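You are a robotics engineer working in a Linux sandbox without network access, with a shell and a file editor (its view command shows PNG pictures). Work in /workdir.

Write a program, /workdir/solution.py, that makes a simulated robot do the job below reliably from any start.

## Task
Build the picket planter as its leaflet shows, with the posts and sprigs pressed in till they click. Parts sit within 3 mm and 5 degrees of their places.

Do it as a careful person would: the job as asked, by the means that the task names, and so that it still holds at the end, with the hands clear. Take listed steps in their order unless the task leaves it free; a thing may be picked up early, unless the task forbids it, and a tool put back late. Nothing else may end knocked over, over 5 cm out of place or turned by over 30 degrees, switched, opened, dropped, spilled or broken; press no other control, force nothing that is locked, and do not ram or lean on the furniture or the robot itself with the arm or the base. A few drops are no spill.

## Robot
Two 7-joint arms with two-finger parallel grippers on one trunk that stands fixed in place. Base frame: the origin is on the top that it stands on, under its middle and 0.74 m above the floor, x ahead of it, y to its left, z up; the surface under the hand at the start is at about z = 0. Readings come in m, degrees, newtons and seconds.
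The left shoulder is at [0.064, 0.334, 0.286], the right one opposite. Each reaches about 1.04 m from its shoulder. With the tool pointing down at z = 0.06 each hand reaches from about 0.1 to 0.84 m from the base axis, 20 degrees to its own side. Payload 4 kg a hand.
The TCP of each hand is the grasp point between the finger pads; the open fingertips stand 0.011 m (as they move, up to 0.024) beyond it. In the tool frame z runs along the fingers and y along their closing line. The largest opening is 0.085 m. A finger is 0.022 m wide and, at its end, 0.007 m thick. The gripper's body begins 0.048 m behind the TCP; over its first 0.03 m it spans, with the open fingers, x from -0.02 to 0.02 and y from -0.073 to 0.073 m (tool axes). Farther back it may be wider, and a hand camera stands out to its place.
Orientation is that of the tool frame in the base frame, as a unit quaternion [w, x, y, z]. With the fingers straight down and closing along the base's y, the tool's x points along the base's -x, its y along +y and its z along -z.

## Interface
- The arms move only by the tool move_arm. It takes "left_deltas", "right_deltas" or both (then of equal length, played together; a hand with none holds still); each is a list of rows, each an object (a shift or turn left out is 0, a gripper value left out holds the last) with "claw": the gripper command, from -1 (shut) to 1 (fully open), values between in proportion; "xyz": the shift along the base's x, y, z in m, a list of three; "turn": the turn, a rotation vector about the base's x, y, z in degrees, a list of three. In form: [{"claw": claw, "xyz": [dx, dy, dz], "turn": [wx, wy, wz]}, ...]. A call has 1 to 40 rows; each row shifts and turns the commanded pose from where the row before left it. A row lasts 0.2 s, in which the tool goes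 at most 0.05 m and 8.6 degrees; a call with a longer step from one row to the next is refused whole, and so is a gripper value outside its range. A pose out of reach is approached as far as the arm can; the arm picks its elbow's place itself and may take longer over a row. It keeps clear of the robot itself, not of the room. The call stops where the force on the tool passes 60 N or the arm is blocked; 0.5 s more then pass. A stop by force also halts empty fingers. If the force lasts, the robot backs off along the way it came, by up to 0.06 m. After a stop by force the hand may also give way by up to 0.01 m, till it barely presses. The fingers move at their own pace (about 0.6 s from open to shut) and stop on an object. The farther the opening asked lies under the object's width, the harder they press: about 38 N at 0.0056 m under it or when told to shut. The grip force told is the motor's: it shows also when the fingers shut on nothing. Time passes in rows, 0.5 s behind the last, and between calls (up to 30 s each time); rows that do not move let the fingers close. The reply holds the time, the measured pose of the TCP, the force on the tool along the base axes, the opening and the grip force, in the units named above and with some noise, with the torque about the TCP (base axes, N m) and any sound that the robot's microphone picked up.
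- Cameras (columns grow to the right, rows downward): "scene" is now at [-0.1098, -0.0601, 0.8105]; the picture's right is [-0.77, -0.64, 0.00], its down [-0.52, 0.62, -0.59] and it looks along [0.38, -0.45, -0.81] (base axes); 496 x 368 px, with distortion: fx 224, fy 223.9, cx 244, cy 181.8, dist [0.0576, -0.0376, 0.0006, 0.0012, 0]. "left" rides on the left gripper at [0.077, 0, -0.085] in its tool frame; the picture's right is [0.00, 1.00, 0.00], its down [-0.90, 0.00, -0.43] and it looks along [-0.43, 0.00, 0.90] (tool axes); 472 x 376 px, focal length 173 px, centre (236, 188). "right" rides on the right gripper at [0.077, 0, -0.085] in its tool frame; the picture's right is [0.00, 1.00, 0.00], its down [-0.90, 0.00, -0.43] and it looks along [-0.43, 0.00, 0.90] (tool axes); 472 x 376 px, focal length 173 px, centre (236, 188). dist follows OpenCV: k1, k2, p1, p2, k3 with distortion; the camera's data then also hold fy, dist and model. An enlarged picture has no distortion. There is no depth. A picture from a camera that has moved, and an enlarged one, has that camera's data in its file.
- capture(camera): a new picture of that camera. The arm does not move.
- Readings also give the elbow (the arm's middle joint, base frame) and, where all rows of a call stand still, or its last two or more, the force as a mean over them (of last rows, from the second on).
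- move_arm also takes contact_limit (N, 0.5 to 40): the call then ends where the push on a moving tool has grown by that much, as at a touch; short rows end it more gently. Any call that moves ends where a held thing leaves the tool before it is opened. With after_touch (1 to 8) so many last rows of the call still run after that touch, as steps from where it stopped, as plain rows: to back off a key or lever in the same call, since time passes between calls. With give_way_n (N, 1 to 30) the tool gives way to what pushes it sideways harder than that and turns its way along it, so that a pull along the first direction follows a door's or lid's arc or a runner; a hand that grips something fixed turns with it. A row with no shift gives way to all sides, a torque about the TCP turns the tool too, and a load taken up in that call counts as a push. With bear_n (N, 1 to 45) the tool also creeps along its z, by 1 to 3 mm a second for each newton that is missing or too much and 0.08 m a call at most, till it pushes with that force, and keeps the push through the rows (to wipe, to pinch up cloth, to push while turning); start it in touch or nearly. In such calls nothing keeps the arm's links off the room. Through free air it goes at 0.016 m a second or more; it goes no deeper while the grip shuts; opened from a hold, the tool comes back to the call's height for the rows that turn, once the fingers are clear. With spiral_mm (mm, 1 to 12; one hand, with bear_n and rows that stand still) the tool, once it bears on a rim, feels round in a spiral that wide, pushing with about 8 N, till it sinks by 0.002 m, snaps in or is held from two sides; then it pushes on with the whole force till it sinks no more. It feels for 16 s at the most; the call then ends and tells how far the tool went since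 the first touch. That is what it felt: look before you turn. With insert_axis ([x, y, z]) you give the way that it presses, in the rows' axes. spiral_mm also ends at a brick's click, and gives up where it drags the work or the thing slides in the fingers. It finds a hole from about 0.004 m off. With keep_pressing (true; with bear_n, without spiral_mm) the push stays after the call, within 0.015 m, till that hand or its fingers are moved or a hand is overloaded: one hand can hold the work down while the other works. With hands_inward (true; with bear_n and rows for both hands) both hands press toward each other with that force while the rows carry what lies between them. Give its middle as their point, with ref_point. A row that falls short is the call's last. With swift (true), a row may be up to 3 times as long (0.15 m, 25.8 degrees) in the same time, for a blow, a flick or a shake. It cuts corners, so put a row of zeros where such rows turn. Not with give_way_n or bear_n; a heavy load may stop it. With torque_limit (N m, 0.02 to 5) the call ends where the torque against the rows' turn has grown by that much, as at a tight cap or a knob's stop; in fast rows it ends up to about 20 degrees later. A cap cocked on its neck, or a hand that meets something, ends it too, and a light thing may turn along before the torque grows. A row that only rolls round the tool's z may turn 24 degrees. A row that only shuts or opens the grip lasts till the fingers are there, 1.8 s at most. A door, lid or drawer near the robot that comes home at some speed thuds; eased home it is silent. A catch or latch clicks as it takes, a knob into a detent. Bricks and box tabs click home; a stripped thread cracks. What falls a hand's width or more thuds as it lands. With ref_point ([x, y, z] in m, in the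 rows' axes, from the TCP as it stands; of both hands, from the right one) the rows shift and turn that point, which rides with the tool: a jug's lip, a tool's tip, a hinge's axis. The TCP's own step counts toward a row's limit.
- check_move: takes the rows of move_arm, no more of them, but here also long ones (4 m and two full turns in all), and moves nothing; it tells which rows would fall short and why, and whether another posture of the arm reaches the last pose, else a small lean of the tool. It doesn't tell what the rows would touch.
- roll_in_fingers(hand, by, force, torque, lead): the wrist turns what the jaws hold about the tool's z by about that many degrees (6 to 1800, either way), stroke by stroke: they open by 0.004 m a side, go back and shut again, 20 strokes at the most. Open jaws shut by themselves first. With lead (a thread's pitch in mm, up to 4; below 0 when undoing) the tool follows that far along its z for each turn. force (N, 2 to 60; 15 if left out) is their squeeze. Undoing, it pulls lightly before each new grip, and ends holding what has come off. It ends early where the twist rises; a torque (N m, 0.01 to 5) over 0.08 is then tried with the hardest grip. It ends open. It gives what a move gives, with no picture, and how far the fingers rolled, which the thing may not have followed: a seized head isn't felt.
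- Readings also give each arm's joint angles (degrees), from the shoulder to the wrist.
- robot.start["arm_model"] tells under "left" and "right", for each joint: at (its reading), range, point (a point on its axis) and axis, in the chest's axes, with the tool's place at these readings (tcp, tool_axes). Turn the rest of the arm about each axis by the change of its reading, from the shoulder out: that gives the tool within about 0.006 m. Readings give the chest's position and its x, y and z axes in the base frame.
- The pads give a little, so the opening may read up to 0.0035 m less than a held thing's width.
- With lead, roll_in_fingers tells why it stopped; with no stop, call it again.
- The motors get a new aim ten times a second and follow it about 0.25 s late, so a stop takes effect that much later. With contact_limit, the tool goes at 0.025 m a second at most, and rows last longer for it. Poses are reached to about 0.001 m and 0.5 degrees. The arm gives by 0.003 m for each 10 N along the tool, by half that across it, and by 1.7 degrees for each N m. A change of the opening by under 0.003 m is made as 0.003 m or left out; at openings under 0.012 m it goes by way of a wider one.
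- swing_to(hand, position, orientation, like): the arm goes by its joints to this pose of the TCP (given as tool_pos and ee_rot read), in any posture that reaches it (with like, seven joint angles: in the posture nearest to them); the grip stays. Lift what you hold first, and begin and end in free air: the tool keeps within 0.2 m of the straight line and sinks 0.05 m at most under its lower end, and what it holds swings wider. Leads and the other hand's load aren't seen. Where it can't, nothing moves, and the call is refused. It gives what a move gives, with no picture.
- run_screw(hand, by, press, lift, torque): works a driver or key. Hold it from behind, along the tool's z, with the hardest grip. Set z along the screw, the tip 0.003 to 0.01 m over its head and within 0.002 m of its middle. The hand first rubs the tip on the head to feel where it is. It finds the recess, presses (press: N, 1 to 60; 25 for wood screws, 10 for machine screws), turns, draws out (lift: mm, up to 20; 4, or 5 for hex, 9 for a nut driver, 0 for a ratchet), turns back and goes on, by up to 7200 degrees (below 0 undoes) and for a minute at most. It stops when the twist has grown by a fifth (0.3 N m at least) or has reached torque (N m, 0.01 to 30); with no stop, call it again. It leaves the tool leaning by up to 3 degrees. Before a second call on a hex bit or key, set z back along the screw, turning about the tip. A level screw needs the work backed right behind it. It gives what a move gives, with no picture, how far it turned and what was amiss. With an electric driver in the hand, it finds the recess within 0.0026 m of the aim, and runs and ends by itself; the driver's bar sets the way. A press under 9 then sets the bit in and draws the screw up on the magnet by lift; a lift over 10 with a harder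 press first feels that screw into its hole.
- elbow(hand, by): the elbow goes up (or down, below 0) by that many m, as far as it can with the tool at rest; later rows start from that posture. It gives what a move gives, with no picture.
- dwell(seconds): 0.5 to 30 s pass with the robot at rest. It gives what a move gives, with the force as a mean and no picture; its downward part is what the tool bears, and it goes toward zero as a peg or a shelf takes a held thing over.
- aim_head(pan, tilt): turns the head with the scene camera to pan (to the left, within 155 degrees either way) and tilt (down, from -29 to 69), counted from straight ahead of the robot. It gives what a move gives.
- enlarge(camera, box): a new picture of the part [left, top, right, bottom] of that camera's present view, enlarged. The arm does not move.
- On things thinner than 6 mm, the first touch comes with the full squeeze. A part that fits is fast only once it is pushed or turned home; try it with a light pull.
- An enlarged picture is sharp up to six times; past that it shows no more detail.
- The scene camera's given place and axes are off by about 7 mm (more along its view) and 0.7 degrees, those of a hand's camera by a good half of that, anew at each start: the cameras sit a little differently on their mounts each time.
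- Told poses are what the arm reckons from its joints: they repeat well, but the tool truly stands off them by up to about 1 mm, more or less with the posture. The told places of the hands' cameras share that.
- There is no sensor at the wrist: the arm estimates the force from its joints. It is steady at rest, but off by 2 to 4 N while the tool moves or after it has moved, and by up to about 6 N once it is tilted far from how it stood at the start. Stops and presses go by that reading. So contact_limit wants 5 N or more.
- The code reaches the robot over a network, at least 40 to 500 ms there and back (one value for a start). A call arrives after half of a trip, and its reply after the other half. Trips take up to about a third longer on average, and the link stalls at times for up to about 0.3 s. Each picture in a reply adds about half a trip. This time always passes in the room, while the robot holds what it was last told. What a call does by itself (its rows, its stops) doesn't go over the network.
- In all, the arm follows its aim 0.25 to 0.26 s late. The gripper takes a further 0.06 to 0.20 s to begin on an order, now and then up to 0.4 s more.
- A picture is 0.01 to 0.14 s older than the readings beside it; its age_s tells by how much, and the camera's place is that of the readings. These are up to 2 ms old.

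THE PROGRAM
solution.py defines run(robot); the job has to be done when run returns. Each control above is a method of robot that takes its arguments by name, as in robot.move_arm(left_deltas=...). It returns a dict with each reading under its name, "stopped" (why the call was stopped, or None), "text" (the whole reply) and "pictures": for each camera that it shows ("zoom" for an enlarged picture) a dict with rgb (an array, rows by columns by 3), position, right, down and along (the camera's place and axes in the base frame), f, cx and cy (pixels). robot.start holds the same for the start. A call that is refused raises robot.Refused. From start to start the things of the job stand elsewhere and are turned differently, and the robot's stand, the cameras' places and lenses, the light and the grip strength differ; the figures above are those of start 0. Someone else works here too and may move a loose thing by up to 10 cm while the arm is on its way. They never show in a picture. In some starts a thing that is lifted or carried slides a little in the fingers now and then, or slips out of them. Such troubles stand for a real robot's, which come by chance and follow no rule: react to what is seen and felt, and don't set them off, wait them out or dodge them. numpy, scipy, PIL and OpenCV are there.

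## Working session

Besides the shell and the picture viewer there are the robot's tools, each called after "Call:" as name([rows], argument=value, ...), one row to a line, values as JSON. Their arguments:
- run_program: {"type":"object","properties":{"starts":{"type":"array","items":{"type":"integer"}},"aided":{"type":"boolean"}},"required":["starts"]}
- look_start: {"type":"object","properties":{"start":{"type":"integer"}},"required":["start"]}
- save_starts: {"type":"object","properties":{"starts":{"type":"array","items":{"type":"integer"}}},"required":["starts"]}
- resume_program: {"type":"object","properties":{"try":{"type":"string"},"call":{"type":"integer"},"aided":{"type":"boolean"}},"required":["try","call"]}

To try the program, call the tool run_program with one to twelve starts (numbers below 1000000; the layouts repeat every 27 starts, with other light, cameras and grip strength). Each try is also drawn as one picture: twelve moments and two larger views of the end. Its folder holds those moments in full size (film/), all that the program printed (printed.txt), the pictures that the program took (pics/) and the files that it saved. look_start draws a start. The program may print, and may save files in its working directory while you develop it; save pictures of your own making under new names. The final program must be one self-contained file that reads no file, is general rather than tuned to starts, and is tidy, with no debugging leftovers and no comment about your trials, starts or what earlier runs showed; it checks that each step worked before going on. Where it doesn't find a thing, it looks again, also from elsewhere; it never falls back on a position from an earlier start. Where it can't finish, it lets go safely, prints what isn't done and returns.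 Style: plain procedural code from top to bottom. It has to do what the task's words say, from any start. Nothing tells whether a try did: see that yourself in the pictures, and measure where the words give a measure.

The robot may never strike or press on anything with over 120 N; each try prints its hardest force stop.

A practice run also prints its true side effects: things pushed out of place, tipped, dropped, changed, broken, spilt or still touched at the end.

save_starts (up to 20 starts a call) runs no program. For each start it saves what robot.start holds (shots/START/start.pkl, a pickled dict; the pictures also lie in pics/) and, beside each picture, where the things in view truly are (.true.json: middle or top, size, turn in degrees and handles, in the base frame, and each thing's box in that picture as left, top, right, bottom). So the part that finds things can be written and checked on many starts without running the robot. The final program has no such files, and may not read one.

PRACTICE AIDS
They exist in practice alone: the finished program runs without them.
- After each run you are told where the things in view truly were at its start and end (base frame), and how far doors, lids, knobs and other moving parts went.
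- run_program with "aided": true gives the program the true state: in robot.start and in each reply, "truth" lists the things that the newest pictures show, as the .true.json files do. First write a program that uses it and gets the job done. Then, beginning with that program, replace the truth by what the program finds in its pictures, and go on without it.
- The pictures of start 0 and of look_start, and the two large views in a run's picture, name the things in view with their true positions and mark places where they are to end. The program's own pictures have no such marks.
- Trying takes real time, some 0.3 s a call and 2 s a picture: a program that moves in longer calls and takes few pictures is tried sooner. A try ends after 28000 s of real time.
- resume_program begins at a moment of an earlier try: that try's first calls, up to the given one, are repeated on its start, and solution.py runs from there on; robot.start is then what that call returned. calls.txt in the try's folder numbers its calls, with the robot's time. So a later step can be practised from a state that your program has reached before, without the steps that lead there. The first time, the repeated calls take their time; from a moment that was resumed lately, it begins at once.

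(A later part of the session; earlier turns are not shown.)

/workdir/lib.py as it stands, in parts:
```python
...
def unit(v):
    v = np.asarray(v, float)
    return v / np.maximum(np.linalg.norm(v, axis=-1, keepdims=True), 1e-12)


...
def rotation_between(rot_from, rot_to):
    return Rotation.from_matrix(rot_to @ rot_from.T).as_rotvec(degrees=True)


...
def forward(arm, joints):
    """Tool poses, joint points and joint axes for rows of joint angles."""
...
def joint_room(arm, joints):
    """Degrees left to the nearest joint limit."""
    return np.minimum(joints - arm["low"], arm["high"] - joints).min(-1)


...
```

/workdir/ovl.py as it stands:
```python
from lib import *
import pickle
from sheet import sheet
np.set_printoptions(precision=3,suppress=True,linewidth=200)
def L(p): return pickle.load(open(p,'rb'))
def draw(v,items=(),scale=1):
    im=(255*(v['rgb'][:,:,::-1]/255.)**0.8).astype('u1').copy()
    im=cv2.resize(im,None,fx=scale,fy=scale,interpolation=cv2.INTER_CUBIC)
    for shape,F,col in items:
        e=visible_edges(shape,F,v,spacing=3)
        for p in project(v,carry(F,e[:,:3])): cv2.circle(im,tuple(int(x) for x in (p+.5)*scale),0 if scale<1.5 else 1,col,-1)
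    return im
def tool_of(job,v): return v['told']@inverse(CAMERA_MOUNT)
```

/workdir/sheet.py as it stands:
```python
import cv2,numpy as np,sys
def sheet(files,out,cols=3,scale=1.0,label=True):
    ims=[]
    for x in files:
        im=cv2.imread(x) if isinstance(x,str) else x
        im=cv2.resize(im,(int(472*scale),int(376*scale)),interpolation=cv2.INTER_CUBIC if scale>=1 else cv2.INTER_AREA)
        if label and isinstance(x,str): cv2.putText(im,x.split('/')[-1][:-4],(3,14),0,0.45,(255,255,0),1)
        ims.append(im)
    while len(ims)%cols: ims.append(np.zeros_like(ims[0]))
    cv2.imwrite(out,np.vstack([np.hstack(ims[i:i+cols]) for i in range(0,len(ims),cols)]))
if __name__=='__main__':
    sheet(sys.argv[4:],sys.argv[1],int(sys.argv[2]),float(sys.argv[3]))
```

```bash
cd /workdir && cat > /tmp/t1.py <<'EOF'
import sys; sys.path.insert(0,'/workdir')
from ovl import *
job=L('runs/024_start2/job_30.pkl')
F=[];Yv=[];N=[];G2=[]
for s in (1,2):
    for e in L(f'runs/025_start{s}/swings.pkl'):
        arm=job['arms'][e['hand']]; a,b=e['start'],e['like']
        def feats(b):
            T,P,A=forward(arm,np.linspace(a,b,21)); tz=T[:,2,3]; td=max(0,tz[0]-tz[-1]); E=P[:,3]; W=P[:,5]; G=P[:,6]; t=T[:,:3,3]
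            def stray(p): return np.linalg.norm(p-np.linspace(p[0],p[-1],21),axis=1).max()
            fl=t-0.16*T[:,:3,2]
            return [E[0,2]-E[:,2].min()-td, W[0,2]-W[:,2].min()-td, G[0,2]-G[:,2].min()-td, fl[0,2]-fl[:,2].min()-td, E[0,2]-E[-1,2]-(tz[0]-tz[-1]),W[0,2]-W[-1,2]-(tz[0]-tz[-1]), stray(t), np.linalg.norm(t[0]-t[-1]), np.linalg.norm(rotation_between(T[0,:3,:3],T[-1,:3,:3])), np.abs(b-a).max()]
        el=-1 if e['end'] is None else np.linalg.norm(np.diff(forward(arm,np.array([b,e['end']]))[1][:,3],axis=0))
        F.append(feats(b)); N.append((s,e['n']))
        Yv.append(2 if el<0 else 1 if el>0.028 else 0)
        G2.append(None if el<0 else feats(e['end']))
        if Yv[-1]: print(N[-1],Yv[-1],np.array(F[-1]).round(3), '' if el<0 else np.array(feats(e['end']))[[0,1,2]].round(3))
F=np.array(F);Yv=np.array(Yv)
for k in range(F.shape[1]):
    print(k,*[np.percentile(F[Yv==c,k],[0,10,50,90,97,100]).round(3) for c in (0,1,2)])
G=np.array([g for g in G2 if g]); print(np.sort(G[:,0])[-20:],np.sort(G[:,1])[-20:],np.sort(G[:,2])[-20:])
EOF
python3 /tmp/t1.py
```

```text
(1, 11) 1 [ 0.123  0.     0.     0.     0.39   0.188  0.025  0.281 41.608 32.617] [0.091 0.    0.   ]
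(1, 17) 1 [ 0.128  0.     0.     0.     0.396  0.239  0.044  0.346 60.298 32.546] [0.035 0.    0.   ]
(1, 26) 1 [ 0.     0.     0.     0.     0.169  0.1    0.029  0.337 43.296 25.29 ] [0. 0. 0.]
(1, 40) 1 [ 0.213  0.006  0.     0.     0.448  0.24   0.05   0.302 47.607 45.564] [0.    0.005 0.   ]
(1, 73) 2 [ 0.093  0.132  0.     0.001  0.285  0.325  0.083  0.402 71.542 41.327] 
(1, 88) 1 [-0.011  0.06   0.028  0.031 -0.011  0.06   0.03   0.23  57.667 51.721] [-0.025  0.059  0.027]
(1, 135) 1 [ 0.     0.     0.     0.     0.078  0.014  0.006  0.137 27.504 12.082] [0. 0. 0.]
(1, 141) 1 [-0.019  0.003  0.001  0.001 -0.019  0.003  0.013  0.223 21.274 21.777] [-0.031  0.003  0.001]
(1, 142) 1 [-0.159 -0.094 -0.043 -0.049 -0.16  -0.094  0.006  0.163 25.553 12.965] [-0.159 -0.094 -0.043]
(1, 143) 1 [ 0.065  0.     0.     0.     0.133 -0.017  0.025  0.105  8.255 31.004] [0.006 0.    0.   ]
(1, 150) 1 [ 0.084 -0.101 -0.065 -0.073  0.084 -0.141  0.04   0.189 59.701 52.181] [ 0.003 -0.102 -0.065]
(1, 169) 1 [ 0.084  0.     0.     0.     0.259  0.04   0.038  0.311 58.375 50.039] [0.039 0.    0.   ]
(1, 170) 1 [ 0.057  0.01   0.005  0.005  0.057  0.01   0.066  0.582 37.827 37.86 ] [-0.072  0.012  0.005]
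(1, 172) 2 [-0.014  0.097  0.044  0.05  -0.036  0.097  0.021  0.276 38.224 23.226] 
(1, 177) 2 [ 0.121  0.255  0.11   0.125  0.134  0.268  0.066  0.305 77.192 43.304] 
(1, 178) 2 [ 0.096  0.092  0.042  0.047  0.096  0.092  0.027  0.3   46.645 55.494] 
(1, 195) 2 [ 0.088  0.116  0.051  0.058  0.091  0.12   0.012  0.112 52.47  31.807] 
(1, 199) 2 [ 0.031  0.068  0.031  0.035  0.031  0.068  0.004  0.106 54.292 28.428] 
(1, 205) 1 [ 0.021  0.065  0.03   0.034  0.021  0.065  0.002  0.093 24.846 15.763] [-0.08   0.064  0.029]
(1, 232) 1 [-0.086 -0.061 -0.028 -0.032 -0.092 -0.061  0.037  0.267 45.41  32.653] [-0.073 -0.062 -0.028]
(1, 235) 2 [  0.132   0.12    0.      0.      0.401   0.389   0.093   0.431 122.032  63.107] 
(1, 236) 1 [ 0.086  0.     0.     0.     0.383  0.181  0.048  0.323 70.335 25.91 ] [0.072 0.    0.   ]
(1, 240) 1 [ 0.129  0.054  0.     0.     0.229  0.153  0.023  0.208 43.16  29.847] [0.    0.14  0.078]
(1, 259) 2 [ 0.148  0.005  0.     0.     0.326  0.184  0.057  0.388 76.114 54.806] 
(1, 274) 1 [ 0.078  0.054  0.     0.005  0.126  0.101  0.052  0.367 65.879 29.252] [0.048 0.054 0.   ]
(1, 298) 2 [  0.151   0.089   0.      0.      0.342   0.28    0.059   0.493 122.032  57.252] 
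(1, 329) 2 [ 0.1    0.     0.     0.     0.443  0.228  0.069  0.498 63.713 50.302] 
(2, 5) 2 [ 0.039  0.13   0.06   0.067  0.039  0.13   0.016  0.07  72.805 41.134] 
(2, 10) 1 [ 0.069  0.     0.     0.     0.481  0.179  0.073  0.476 45.815 45.169] [0.044 0.    0.   ]
(2, 21) 2 [ 0.056  0.086  0.036  0.041  0.063  0.092  0.009  0.204 19.834 16.258] 
(2, 42) 2 [ 0.005  0.075  0.002  0.003  0.193  0.263  0.069  0.338 91.258 50.2  ] 
(2, 86) 2 [ 0.048  0.284  0.104  0.124  0.096  0.332  0.039  0.123 70.966 51.856] 
(2, 93) 1 [-0.109  0.05   0.023  0.026 -0.109  0.05   0.042  0.311 64.404 34.024] [-0.094  0.051  0.023]
(2, 99) 1 [-0.061 -0.082 -0.038 -0.042 -0.061 -0.082  0.036  0.188 30.908 60.9  ] [-0.107 -0.081 -0.037]
(2, 100) 1 [-0.005 -0.005 -0.005 -0.005 -0.005 -0.052  0.013  0.021 28.682 32.45 ] [-0.004 -0.004 -0.004]
(2, 110) 1 [-0.144 -0.027 -0.012 -0.014 -0.153 -0.027  0.082  0.411 80.172 36.702] [-0.132 -0.027 -0.012]
(2, 111) 1 [ 0.059  0.     0.     0.     0.231  0.052  0.023  0.177 34.224 20.889] [0.016 0.    0.   ]
(2, 113) 2 [ 0.285  0.03   0.     0.     0.526  0.271  0.076  0.398 94.374 62.148] 
(2, 118) 2 [ 0.039  0.104  0.011  0.021  0.106  0.172  0.013  0.126 33.978 23.339] 
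(2, 158) 2 [ 0.204  0.     0.     0.     0.231 -0.046  0.053  0.334 94.716 44.1  ] 
(2, 165) 1 [ 0.063  0.019  0.     0.     0.108  0.063  0.006  0.1   24.1   11.9  ] [0.    0.019 0.011]
(2, 172) 1 [ 0.12   0.015  0.     0.     0.311  0.207  0.034  0.261 58.079 27.645] [0.012 0.016 0.   ]
(2, 173) 1 [ 0.133  0.     0.     0.     0.562  0.173  0.087  0.465 82.764 52.547] [0.021 0.    0.   ]
(2, 193) 1 [-0.253 -0.127 -0.058 -0.066 -0.253 -0.127  0.063  0.412 66.995 32.7  ] [-0.245 -0.128 -0.059]
(2, 216) 2 [ 0.019  0.068  0.011  0.017  0.056  0.105  0.005  0.083 20.65  16.372] 
(2, 218) 2 [-0.063  0.136  0.062  0.07  -0.063  0.136  0.11   0.55  96.012 62.457] 
(2, 263) 2 [-0.007  0.105  0.048  0.054 -0.007  0.105  0.046  0.142 58.385 36.699] 
(2, 277) 2 [ 0.054  0.097  0.043  0.049  0.056  0.098  0.012  0.191 41.999 43.305] 
(2, 285) 2 [ 0.079  0.098  0.     0.007  0.169  0.189  0.019  0.169 46.75  26.738] 
(2, 291) 2 [ 0.083  0.142  0.065  0.074  0.083  0.142  0.051  0.156 66.243 34.187] 
(2, 293) 1 [-0.021 -0.021 -0.01  -0.011 -0.021 -0.021  0.013  0.244 25.35  24.918] [-0.106 -0.02  -0.009]
(2, 296) 1 [ 0.047  0.039  0.018  0.02   0.047  0.039  0.009  0.08  29.961 14.941] [0.023 0.039 0.018]
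(2, 297) 1 [-0.132 -0.129 -0.059 -0.067 -0.235 -0.129  0.047  0.161 74.338 35.921] [-0.133 -0.128 -0.059]
(2, 317) 2 [-0.012  0.083  0.038  0.043 -0.012  0.083  0.023  0.247 43.347 26.756] 
0 [-0.405 -0.125  0.     0.016  0.047  0.184] [-0.253 -0.133  0.052  0.128  0.143  0.213] [-0.063 -0.01   0.067  0.15   0.229  0.285]
1 [-0.273 -0.084  0.     0.014  0.038  0.121] [-0.129 -0.095  0.     0.054  0.061  0.065] [0.    0.013 0.097 0.14  0.264 0.284]
2 [-0.125 -0.04   0.     0.004  0.015  0.056] [-0.065 -0.045  0.     0.018  0.028  0.03 ] [0.    0.    0.034 0.064 0.106 0.11 ]
3 [-0.141 -0.046  0.     0.004  0.017  0.063] [-0.073 -0.05   0.     0.021  0.031  0.034] [0.    0.    0.038 0.073 0.124 0.125]
4 [-0.405 -0.139 -0.     0.158  0.287  0.466] [-0.253 -0.154  0.081  0.401  0.492  0.562] [-0.063 -0.01   0.096  0.384  0.468  0.526]
5 [-0.273 -0.091  0.     0.1    0.168  0.279] [-0.141 -0.098  0.045  0.189  0.239  0.24 ] [-0.046  0.086  0.139  0.311  0.349  0.389]
6 [0.    0.002 0.012 0.061 0.092 0.117] [0.002 0.006 0.035 0.066 0.083 0.087] [0.004 0.01  0.042 0.081 0.098 0.11 ]
7 [0.01  0.065 0.183 0.425 0.557 0.74 ] [0.021 0.099 0.253 0.417 0.49  0.582] [0.07  0.107 0.261 0.474 0.515 0.55 ]
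8 [  1.396  11.542  28.07   68.815 101.841 177.696] [ 8.255 24.771 44.353 70.736 80.509 82.764] [ 19.834  35.251  64.978  95.623 122.032 122.032]
9 [  3.485   9.807  20.149  55.935  75.733 150.065] [11.9   14.743 32.498 51.767 53.633 60.9  ] [16.258 23.26  42.315 60.679 62.659 63.107]
[0.048 0.05  0.052 0.052 0.053 0.054 0.057 0.057 0.057 0.059 0.072 0.074 0.074 0.078 0.078 0.08  0.091 0.097 0.151 0.184] [0.04  0.043 0.043 0.046 0.046 0.049 0.05  0.051 0.052 0.054 0.055 0.057 0.059 0.064 0.064 0.077 0.084 0.11  0.122 0.14 ] [0.017 0.017 0.018 0.018 0.018 0.018 0.019 0.02  0.021 0.023 0.023 0.023 0.024 0.025 0.027 0.029 0.029 0.035 0.056 0.078]
```

```bash
cd /workdir && cat > /tmp/t1.py <<'EOF'
import sys; sys.path.insert(0,'/workdir')
from ovl import *
job=L('runs/024_start2/job_30.pkl')
F=[];Yv=[];N=[];G2=[]
for s in (1,2):
    for e in L(f'runs/025_start{s}/swings.pkl'):
        arm=job['arms'][e['hand']]; a,b=e['start'],e['like']
        def feats(b):
            T,P,A=forward(arm,np.linspace(a,b,21)); tz=T[:,2,3]; td=max(0,tz[0]-tz[-1]); E=P[:,3,2]; W=P[:,5,2]
            return [max(np.minimum(p[0]-td-p,tz-p).max() for p in (E,W)), E[0]-E.min()-td, (tz-E).max(), W[0]-W.min()-td,(tz-W).max(), E[0],E[-1],W[0],W[-1],tz[0],tz[-1]]
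        el=-1 if e['end'] is None else np.linalg.norm(np.diff(forward(arm,np.array([b,e['end']]))[1][:,3],axis=0))
        F.append(feats(b)); N.append((s,e['n']))
        Yv.append(2 if el<0 else 1 if el>0.028 else 0)
        G2.append(None if el<0 else feats(e['end']))
        f=F[-1]
        if Yv[-1] and f[0]<0.055 or not Yv[-1] and max(f[1],f[3])>0.055: print(N[-1],Yv[-1],np.array(f).round(3), '' if el<0 else np.array(feats(e['end']))[[0,6]].round(3),'%.3f'%el, b if Yv[-1] else '')
F=np.array(F);Yv=np.array(Yv)
G=np.array([g for g in G2 if g]); print(np.sort(G[:,0])[-30:])
EOF
python3 /tmp/t1.py
```

```text
(1, 8) 0 [-0.161  0.    -0.199  0.076 -0.161  0.682  0.611  0.718  0.571  0.481  0.41 ] [-0.16  0.61] 0.012 
(1, 26) 1 [-0.011  0.     0.131  0.    -0.102  0.431  0.498  0.596  0.731  0.393  0.629] [-0.038  0.631] 0.330 [ 44.21  -60.024  18.95   98.383  93.185  96.651 111.298]
(1, 36) 0 [ 0.012  0.08  -0.07   0.084  0.012  0.705  0.625  0.627  0.544  0.37   0.556] [0.012 0.625] 0.002 
(1, 37) 0 [0.012 0.074 0.012 0.    0.014 0.625 0.551 0.543 0.548 0.555 0.563] [0.012 0.551] 0.000 
(1, 59) 0 [-0.045  0.045 -0.065  0.065 -0.045  0.499  0.406  0.5    0.386  0.39   0.341] [-0.046  0.406] 0.002 
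(1, 133) 0 [-0.021  0.058 -0.121 -0.021  0.084  0.672  0.517  0.416  0.346  0.493  0.396] [-0.023  0.529] 0.016 
(1, 135) 1 [ 0.     0.    -0.097  0.     0.042  0.547  0.548  0.346  0.41   0.373  0.451] [0.   0.57] 0.035 [-116.732   52.244  -59.756   95.218  136.984  113.    -144.619]
(1, 141) 1 [ 0.003 -0.019  0.177  0.003  0.195  0.706  0.671  0.692  0.635  0.883  0.829] [0.003 0.683] 0.041 [-131.038  -22.977  -53.993  110.615  171.      45.904 -166.083]
(1, 142) 1 [-0.094 -0.159  0.146 -0.094  0.194  0.683  0.684  0.635  0.57   0.829  0.67 ] [-0.094  0.69 ] 0.030 [-115.124  -18.251  -49.985  123.565  158.635   39.995 -165.05 ]
(1, 199) 2 [ 0.031  0.031  0.234  0.068 -0.037  0.687  0.63   0.995  0.901  0.89   0.864]  -1.000 [ 96.128 -34.509 -48.268   8.622 120.321 113.    123.175]
(1, 205) 1 [ 0.021  0.021  0.17   0.065 -0.053  0.533  0.43   0.8    0.654  0.682  0.601] [-0.054  0.58 ] 0.184 [ 62.161 -70.363  34.866  32.48   54.805  90.197 109.622]
(1, 232) 1 [-0.219 -0.086 -0.276 -0.061 -0.219  0.701  0.707  0.643  0.619  0.424  0.339] [-0.219  0.688] 0.135 [-133.053    0.222 -104.559  106.256  -19.513   55.975  171.   ]
(1, 236) 1 [-0.016  0.086 -0.016  0.    -0.125  0.694  0.607  0.601  0.716  0.295  0.591] [-0.03   0.622] 0.030 [ -98.614   40.81  -128.274   95.177    3.771   49.239  100.38 ]
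(1, 241) 0 [ 0.026  0.1    0.026  0.    -0.063  0.682  0.582  0.633  0.746  0.57   0.608] [0.023 0.585] 0.013 
(1, 252) 0 [ 0.039  0.061 -0.055  0.039  0.159  0.682  0.621  0.447  0.408  0.556  0.566] [0.039 0.625] 0.007 
(1, 330) 0 [-0.059  0.002 -0.228  0.057 -0.059  0.706  0.704  0.591  0.534  0.451  0.475] [-0.059  0.704] 0.003 
(2, 5) 2 [0.039 0.039 0.214 0.13  0.031 0.622 0.515 0.897 0.699 0.797 0.729]  -1.000 [  10.21   -57.315   24.764  106.734  -32.669   45.412 -159.497]
(2, 8) 0 [-0.122  0.    -0.234  0.109 -0.122  0.706  0.705  0.703  0.594  0.425  0.472] [-0.122  0.705] 0.001 
(2, 17) 0 [0.057 0.057 0.474 0.052 0.197 0.612 0.515 0.885 0.792 1.03  0.989] [0.057 0.515] 0.001 
(2, 42) 2 [ 0.053  0.005 -0.033  0.075  0.053  0.701  0.696  0.686  0.611  0.476  0.663]  -1.000 [ -64.295   11.863  102.915  108.552  -97.827 -113.     -27.284]
(2, 45) 0 [ 0.008  0.081  0.008  0.    -0.147  0.706  0.625  0.636  0.78   0.388  0.633] [0.005 0.628] 0.008 
(2, 93) 1 [-0.109 -0.109 -0.006  0.05  -0.137  0.7    0.696  0.882  0.719  0.695  0.582] [-0.096  0.68 ] 0.054 [ -35.007   12.156   97.102   87.024 -128.864 -113.     -79.432]
(2, 99) 1 [-0.061 -0.061  0.206 -0.082  0.035  0.65   0.55   0.82   0.742  0.855  0.695] [-0.081  0.596] 0.211 [ -23.302   50.939  171.     102.511 -171.     -48.084  -88.398]
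(2, 100) 1 [-0.005 -0.005  0.099 -0.005 -0.046  0.596  0.596  0.741  0.788  0.695  0.69 ] [-0.004  0.601] 0.033 [  -2.115   42.366  171.      93.886 -158.05   -61.968 -126.404]
(2, 107) 0 [-0.147  0.184 -0.238  0.121 -0.147  0.706  0.512  0.552  0.42   0.283  0.273] [-0.146  0.513] 0.001 
(2, 110) 1 [-0.027 -0.144  0.055 -0.027  0.023  0.57   0.579  0.602  0.485  0.625  0.481] [-0.027  0.558] 0.033 [  54.218   45.031  125.77   141.    -126.717  -86.778 -153.202]
(2, 118) 2 [0.032 0.039 0.002 0.104 0.032 0.695 0.656 0.731 0.627 0.591 0.659]  -1.000 [  -5.681   27.394   78.861   89.789 -112.598 -113.    -171.   ]
(2, 130) 0 [-0.065  0.055 -0.065  0.001 -0.125  0.706  0.651  0.677  0.763  0.552  0.586] [-0.063  0.649] 0.006 
(2, 135) 0 [-0.115  0.079 -0.115  0.    -0.186  0.618  0.539  0.593  0.61   0.376  0.424] [-0.116  0.54 ] 0.005 
(2, 139) 0 [ 0.01   0.159  0.01   0.034 -0.008  0.591  0.432  0.484  0.449  0.365  0.442] [0.003 0.44 ] 0.010 
(2, 161) 0 [-0.098  0.078 -0.098  0.028 -0.11   0.616  0.538  0.578  0.55   0.363  0.44 ] [-0.102  0.541] 0.005 
(2, 172) 1 [ 0.015  0.12  -0.083  0.015  0.038  0.673  0.554  0.447  0.432  0.279  0.47 ] [0.016 0.661] 0.173 [ -58.932   49.645  105.911  141.     -89.524  -35.295 -145.047]
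(2, 193) 1 [-0.127 -0.253  0.053 -0.127  0.048  0.658  0.646  0.664  0.525  0.711  0.446] [-0.128  0.637] 0.029 [ -19.831   30.757  153.802  141.    -121.799  -93.38  -154.365]
(2, 216) 2 [0.019 0.019 0.114 0.068 0.016 0.575 0.556 0.722 0.654 0.633 0.67 ]  -1.000 [ -14.97   -50.482  148.872   24.62   -56.328 -107.542 -132.42 ]
(2, 279) 0 [0.058 0.024 0.336 0.058 0.113 0.706 0.682 0.963 0.905 1.004 1.017] [0.057 0.681] 0.004 
(2, 293) 1 [-0.021 -0.021  0.263 -0.021 -0.047  0.61   0.506  0.92   0.817  0.873  0.749] [-0.05   0.592] 0.207 [ -12.685  -58.521   11.349   62.072  -26.382 -102.174  171.   ]
(2, 294) 0 [ 0.071  0.071  0.242  0.038 -0.015  0.592  0.521  0.816  0.778  0.749  0.763] [0.059 0.533] 0.022 
(2, 296) 1 [0.047 0.047 0.279 0.039 0.019 0.514 0.435 0.766 0.695 0.746 0.714] [0.023 0.46 ] 0.041 [ -44.85   -69.731   37.818   68.917 -104.577  -51.532  136.259]
(2, 297) 1 [-0.129 -0.132  0.254 -0.129  0.019  0.46   0.563  0.695  0.693  0.714  0.583] [-0.128  0.62 ] 0.097 [-44.504 -49.483  55.202  92.984 -80.379 -72.116 145.515]
[0.028 0.03  0.03  0.03  0.03  0.031 0.032 0.032 0.035 0.036 0.038 0.038 0.039 0.039 0.04  0.04  0.04  0.043 0.043 0.043 0.044 0.046 0.05  0.052 0.053 0.054 0.057 0.057 0.059 0.059]
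```

```bash
cd /workdir && cat > /tmp/t1.py <<'EOF'
import sys; sys.path.insert(0,'/workdir')
from ovl import *
job=L('runs/024_start2/job_30.pkl')
R=[]
for s in (1,2):
    for e in L(f'runs/025_start{s}/swings.pkl'):
        arm=job['arms'][e['hand']]; a,b=e['start'],e['like']
        def feats(b):
            T,P,A=forward(arm,np.linspace(a,b,21)); tz=T[:,2,3]; td=max(0,tz[0]-tz[-1]); E=P[:,3,2]; W=P[:,5,2]; M=np.minimum(E,W); low=min(tz[0],tz[-1])
            return np.array([max((min(p[0]-tz[0],0)-(p-tz)).max() for p in (E,W)), (min(M[0]-tz[0],0)-(M-tz)).max(),
               max(np.minimum(p[0]-td-p,tz-p).max() for p in (E,W)), max(np.minimum(p[0]-td-p,tz[-1]-p).max() for p in (E,W)),max(np.minimum(p[0]-td-p,tz[-1]+0.1-p).max() for p in (E,W)),
               max(np.minimum(p[0]-td-p,tz[-1]+0.15-p).max() for p in (E,W))])
        el=-1 if e['end'] is None else np.linalg.norm(np.diff(forward(arm,np.array([b,e['end']]))[1][:,3],axis=0))
        R.append(((s,e['n']),el,feats(b),None if el<0 else feats(e['end']),joint_room(arm,b),b))
G=np.array([r[3] for r in R if r[3] is not None])
for k in range(G.shape[1]): print(k,np.sort(G[:,k])[-16:])
for r in R:
    if (r[1]<0 or r[1]>0.028) and r[2][3]<0.06: print(r[0],'%.3f'%r[1],r[2],r[3],'room %.0f'%r[4],r[5].round(0))
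EOF
python3 /tmp/t1.py
```

```text
0 [0.208 0.213 0.233 0.233 0.251 0.252 0.256 0.258 0.264 0.271 0.28  0.281 0.283 0.299 0.303 0.395]
1 [0.206 0.208 0.213 0.22  0.233 0.233 0.251 0.252 0.256 0.264 0.276 0.28  0.283 0.299 0.303 0.395]
2 [0.04  0.04  0.04  0.043 0.043 0.043 0.044 0.046 0.05  0.052 0.053 0.054 0.057 0.057 0.059 0.059]
3 [0.04  0.04  0.04  0.043 0.043 0.043 0.044 0.046 0.05  0.052 0.053 0.054 0.057 0.057 0.059 0.059]
4 [0.052 0.053 0.054 0.054 0.057 0.057 0.059 0.059 0.07  0.074 0.078 0.084 0.091 0.097 0.103 0.125]
5 [0.057 0.057 0.057 0.057 0.059 0.059 0.064 0.064 0.072 0.074 0.078 0.084 0.091 0.097 0.14  0.151]
(1, 26) 0.330 [ 0.131  0.131 -0.011  0.     0.     0.   ] [-0.002 -0.002 -0.038  0.     0.     0.   ] room 20 [ 44. -60.  19.  98.  93.  97. 111.]
(1, 88) 0.097 [0.06 0.   0.06 0.06 0.06 0.06] [0.059 0.03  0.059 0.059 0.059 0.059] room 4 [-171.   28.   68.   29.  -53.  -22. -107.]
(1, 135) 0.035 [0.015 0.015 0.    0.    0.    0.   ] [0.013 0.013 0.    0.    0.    0.   ] room 4 [-117.   52.  -60.   95.  137.  113. -145.]
(1, 141) 0.041 [0.003 0.003 0.003 0.003 0.003 0.003] [0.003 0.003 0.003 0.003 0.003 0.003] room 4 [-131.  -23.  -54.  111.  171.   46. -166.]
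(1, 142) 0.030 [ 0.     0.    -0.094 -0.094 -0.094 -0.094] [ 0.     0.    -0.094 -0.094 -0.094 -0.094] room 10 [-115.  -18.  -50.  124.  159.   40. -165.]
(1, 150) 0.201 [0.058 0.    0.058 0.058 0.084 0.084] [ 0.     0.    -0.024 -0.024  0.003  0.003] room 11 [  0. -68.  21. 129. 102. 106. -28.]
(1, 170) 0.216 [0.077 0.077 0.057 0.057 0.057 0.057] [0.075 0.049 0.012 0.012 0.012 0.012] room 31 [ 94. -63. -27.  69. 105.  86.  70.]
(1, 199) -1.000 [0.031 0.031 0.031 0.031 0.063 0.068] None room 4 [ 96. -35. -48.   9. 120. 113. 123.]
(1, 205) 0.184 [0.021 0.021 0.021 0.021 0.047 0.065] [ 0.073  0.073 -0.054 -0.054  0.046  0.064] room 27 [ 62. -70.  35.  32.  55.  90. 110.]
(1, 232) 0.135 [-0.219 -0.219 -0.219 -0.28  -0.18  -0.13 ] [-0.219 -0.219 -0.219 -0.281 -0.181 -0.131] room 4 [-133.    0. -105.  106.  -20.   56.  171.]
(1, 236) 0.030 [-0.016 -0.016 -0.016 -0.01   0.084  0.086] [-0.03  -0.03  -0.03  -0.009  0.07   0.072] room 47 [ -99.   41. -128.   95.    4.   49.  100.]
(2, 5) -1.000 [0.039 0.039 0.039 0.039 0.13  0.13 ] None room 16 [  10.  -57.   25.  107.  -33.   45. -159.]
(2, 42) -1.000 [0.053 0.053 0.053 0.053 0.075 0.075] None room 4 [ -64.   12.  103.  109.  -98. -113.  -27.]
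(2, 93) 0.054 [-0.006 -0.006 -0.109 -0.114 -0.037  0.013] [-0.006 -0.006 -0.096 -0.099 -0.036  0.014] room 4 [ -35.   12.   97.   87. -129. -113.  -79.]
(2, 99) 0.211 [ 0.     0.    -0.061 -0.061 -0.061 -0.061] [ 0.     0.    -0.081 -0.081 -0.081 -0.081] room 4 [ -23.   51.  171.  103. -171.  -48.  -88.]
(2, 100) 0.033 [ 0.     0.    -0.005 -0.005 -0.005 -0.005] [ 0.     0.    -0.004 -0.004 -0.004 -0.004] room 4 [  -2.   42.  171.   94. -158.  -62. -126.]
(2, 110) 0.033 [ 0.     0.    -0.027 -0.027 -0.027 -0.027] [ 0.     0.    -0.027 -0.027 -0.027 -0.027] room 4 [  54.   45.  126.  141. -127.  -87. -153.]
(2, 111) 0.077 [0.154 0.154 0.059 0.059 0.059 0.059] [0.111 0.111 0.016 0.016 0.016 0.016] room 24 [  40.   59.  144.  120. -121.  -66. -151.]
(2, 118) -1.000 [0.032 0.032 0.032 0.032 0.104 0.104] None room 4 [  -6.   27.   79.   90. -113. -113. -171.]
(2, 172) 0.173 [0.038 0.038 0.015 0.015 0.017 0.067] [0.038 0.038 0.016 0.016 0.016 0.016] room 4 [ -59.   50.  106.  141.  -90.  -35. -145.]
(2, 193) 0.029 [ 0.     0.    -0.127 -0.127 -0.127 -0.127] [ 0.     0.    -0.128 -0.128 -0.128 -0.128] room 4 [ -20.   31.  154.  141. -122.  -93. -154.]
(2, 216) -1.000 [0.056 0.056 0.019 0.019 0.068 0.068] None room 9 [ -15.  -50.  149.   25.  -56. -108. -132.]
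(2, 293) 0.207 [ 0.     0.    -0.021 -0.021 -0.021 -0.021] [ 0.003  0.003 -0.05  -0.067 -0.02  -0.02 ] room 4 [ -13.  -59.   11.   62.  -26. -102.  171.]
(2, 296) 0.041 [0.047 0.047 0.047 0.047 0.047 0.047] [0.023 0.023 0.023 0.023 0.039 0.039] room 39 [ -45.  -70.   38.   69. -105.  -52.  136.]
(2, 297) 0.097 [ 0.     0.    -0.129 -0.129 -0.129 -0.129] [ 0.     0.    -0.128 -0.128 -0.128 -0.128] room 29 [-45. -49.  55.  93. -80. -72. 146.]
```

```bash
cd /workdir && cat > /tmp/t1.py <<'EOF'
import sys; sys.path.insert(0,'/workdir')
from ovl import *
job=L('runs/024_start2/job_30.pkl')
R=[]
for s in (1,2):
    for e in L(f'runs/025_start{s}/swings.pkl'):
        arm=job['arms'][e['hand']]; a,b=e['start'],e['like']
        T,P,A=forward(arm,np.linspace(a,b,21)); tz=T[:,2,3]; td=max(0,tz[0]-tz[-1]); E=P[:,3,2]; W=P[:,5,2]
        f=max(np.minimum(p[0]-td-p,tz[-1]+0.15-p).max() for p in (E,W))
        S,El,Wr=P[-1,1],P[-1,3],P[-1,5]; u=unit(Wr-S); off=unit((El-S)-((El-S)@u)*u); up=unit(Z-u[2]*u)
        el=-1 if e['end'] is None else np.linalg.norm(np.diff(forward(arm,np.array([b,e['end']]))[1][:,3],axis=0))
        R.append((s,e['n'],el,f,joint_room(arm,b),off@up,E[-1],b[1],b[3],tz[-1]-tz[0],np.abs(b-a).max(),*b))
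R=np.array(R); bad=(R[:,2]<0)|(R[:,2]>0.028)
ok=(R[:,3]<0.05)&(R[:,4]>7)
print(ok.sum(),(ok&bad).sum()); print(R[ok&bad].round(2))
print(R[ok&~bad&(R[:,7]<-45)].round(2))
print(np.percentile(R[ok&~bad,2],[50,90,99]))
EOF
python3 /tmp/t1.py
```

```text
347 4
[[   1.     26.      0.33    0.     20.35   -0.76    0.5   -60.02   98.38    0.24   25.29   44.21  -60.02   18.95   98.38   93.18   96.65  111.3 ]
 [   1.    142.      0.03   -0.09    9.95    0.91    0.68  -18.25  123.57   -0.16   12.97 -115.12  -18.25  -49.98  123.57  158.64   39.99 -165.05]
 [   2.    296.      0.04    0.05   38.74   -0.66    0.44  -69.73   68.92   -0.03   14.94  -44.85  -69.73   37.82   68.92 -104.58  -51.53  136.26]
 [   2.    297.      0.1    -0.13   29.49    0.09    0.56  -49.48   92.98   -0.13   35.92  -44.5   -49.48   55.2    92.98  -80.38  -72.12  145.51]]
[[   1.     18.      0.01   -0.09   21.93   -0.56    0.55  -50.53  123.07   -0.09   42.76  -21.96  -50.53   -5.91  123.07   90.81   92.33  147.4 ]
 [   1.     20.      0.01    0.02   13.     -0.35    0.53  -54.27  113.1    -0.05   13.37   59.79  -54.27  -23.26  113.1    79.01  104.    156.34]
 [   1.     21.      0.     -0.27   14.19   -0.53    0.41  -73.34  130.81   -0.4    57.43   62.32  -73.34   34.43  130.81   56.01   87.51  158.34]
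 [   1.     23.      0.03    0.04   16.55   -0.4     0.41  -73.09   99.37    0.04   14.94   84.48  -73.09   48.01   99.37  105.34  100.45  135.13]
 [   1.     24.      0.      0.01   24.3    -0.42    0.42  -72.31   98.03    0.      9.36   77.02  -72.31   46.79   98.03   92.94   92.7   132.54]
 [   1.     25.      0.     -0.     28.03   -0.42    0.43  -70.77  113.26   -0.     15.06   69.83  -70.77   41.54  113.26   86.04   88.97  119.3 ]
 [   1.    190.      0.      0.     11.66   -0.99    0.57  -47.73   16.5    -0.05   11.23  126.33  -47.73   -3.12   16.5    86.91  105.34  145.1 ]
 [   1.    191.      0.01    0.01   13.     -1.      0.51  -57.14   15.     -0.07   11.2   124.29  -57.14    0.31   15.     94.7    94.23  142.59]
 [   1.    192.      0.      0.     15.77   -0.99    0.55  -51.17   17.77    0.05    7.07  122.5   -51.17    9.44   17.77   80.53   97.53  142.  ]
 [   1.    204.      0.01   -0.11   27.16   -0.73    0.53  -54.9    35.48   -0.26   21.8    62.46  -54.9    36.85   35.48   68.9    89.84  106.83]
 [   2.     71.      0.      0.01   13.59    0.14    0.58  -46.56   33.25   -0.03   10.09  -29.65  -46.56   84.41   33.25 -161.41 -101.11 -160.  ]
 [   2.    287.      0.      0.03   13.79   -0.89    0.58  -46.64   15.79   -0.13   43.35   61.78  -46.64   28.31   15.79   57.08  -93.5   116.75]
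 [   2.    288.      0.     -0.01   17.45   -0.8     0.54  -53.16   19.45   -0.06   15.94   46.5   -53.16   35.83   19.45   39.06  -89.54  122.66]
 [   2.    289.      0.     -0.05   16.42   -0.93    0.57  -48.72   18.42   -0.05   13.63   51.73  -48.72   22.77   18.42   35.81  -99.66  122.48]
 [   2.    295.      0.01   -0.     23.21   -0.47    0.52  -57.13   54.6    -0.02    9.5   -42.58  -57.13   47.26   54.6   -95.78  -55.06  151.79]]
[0.003 0.011 0.021]
```

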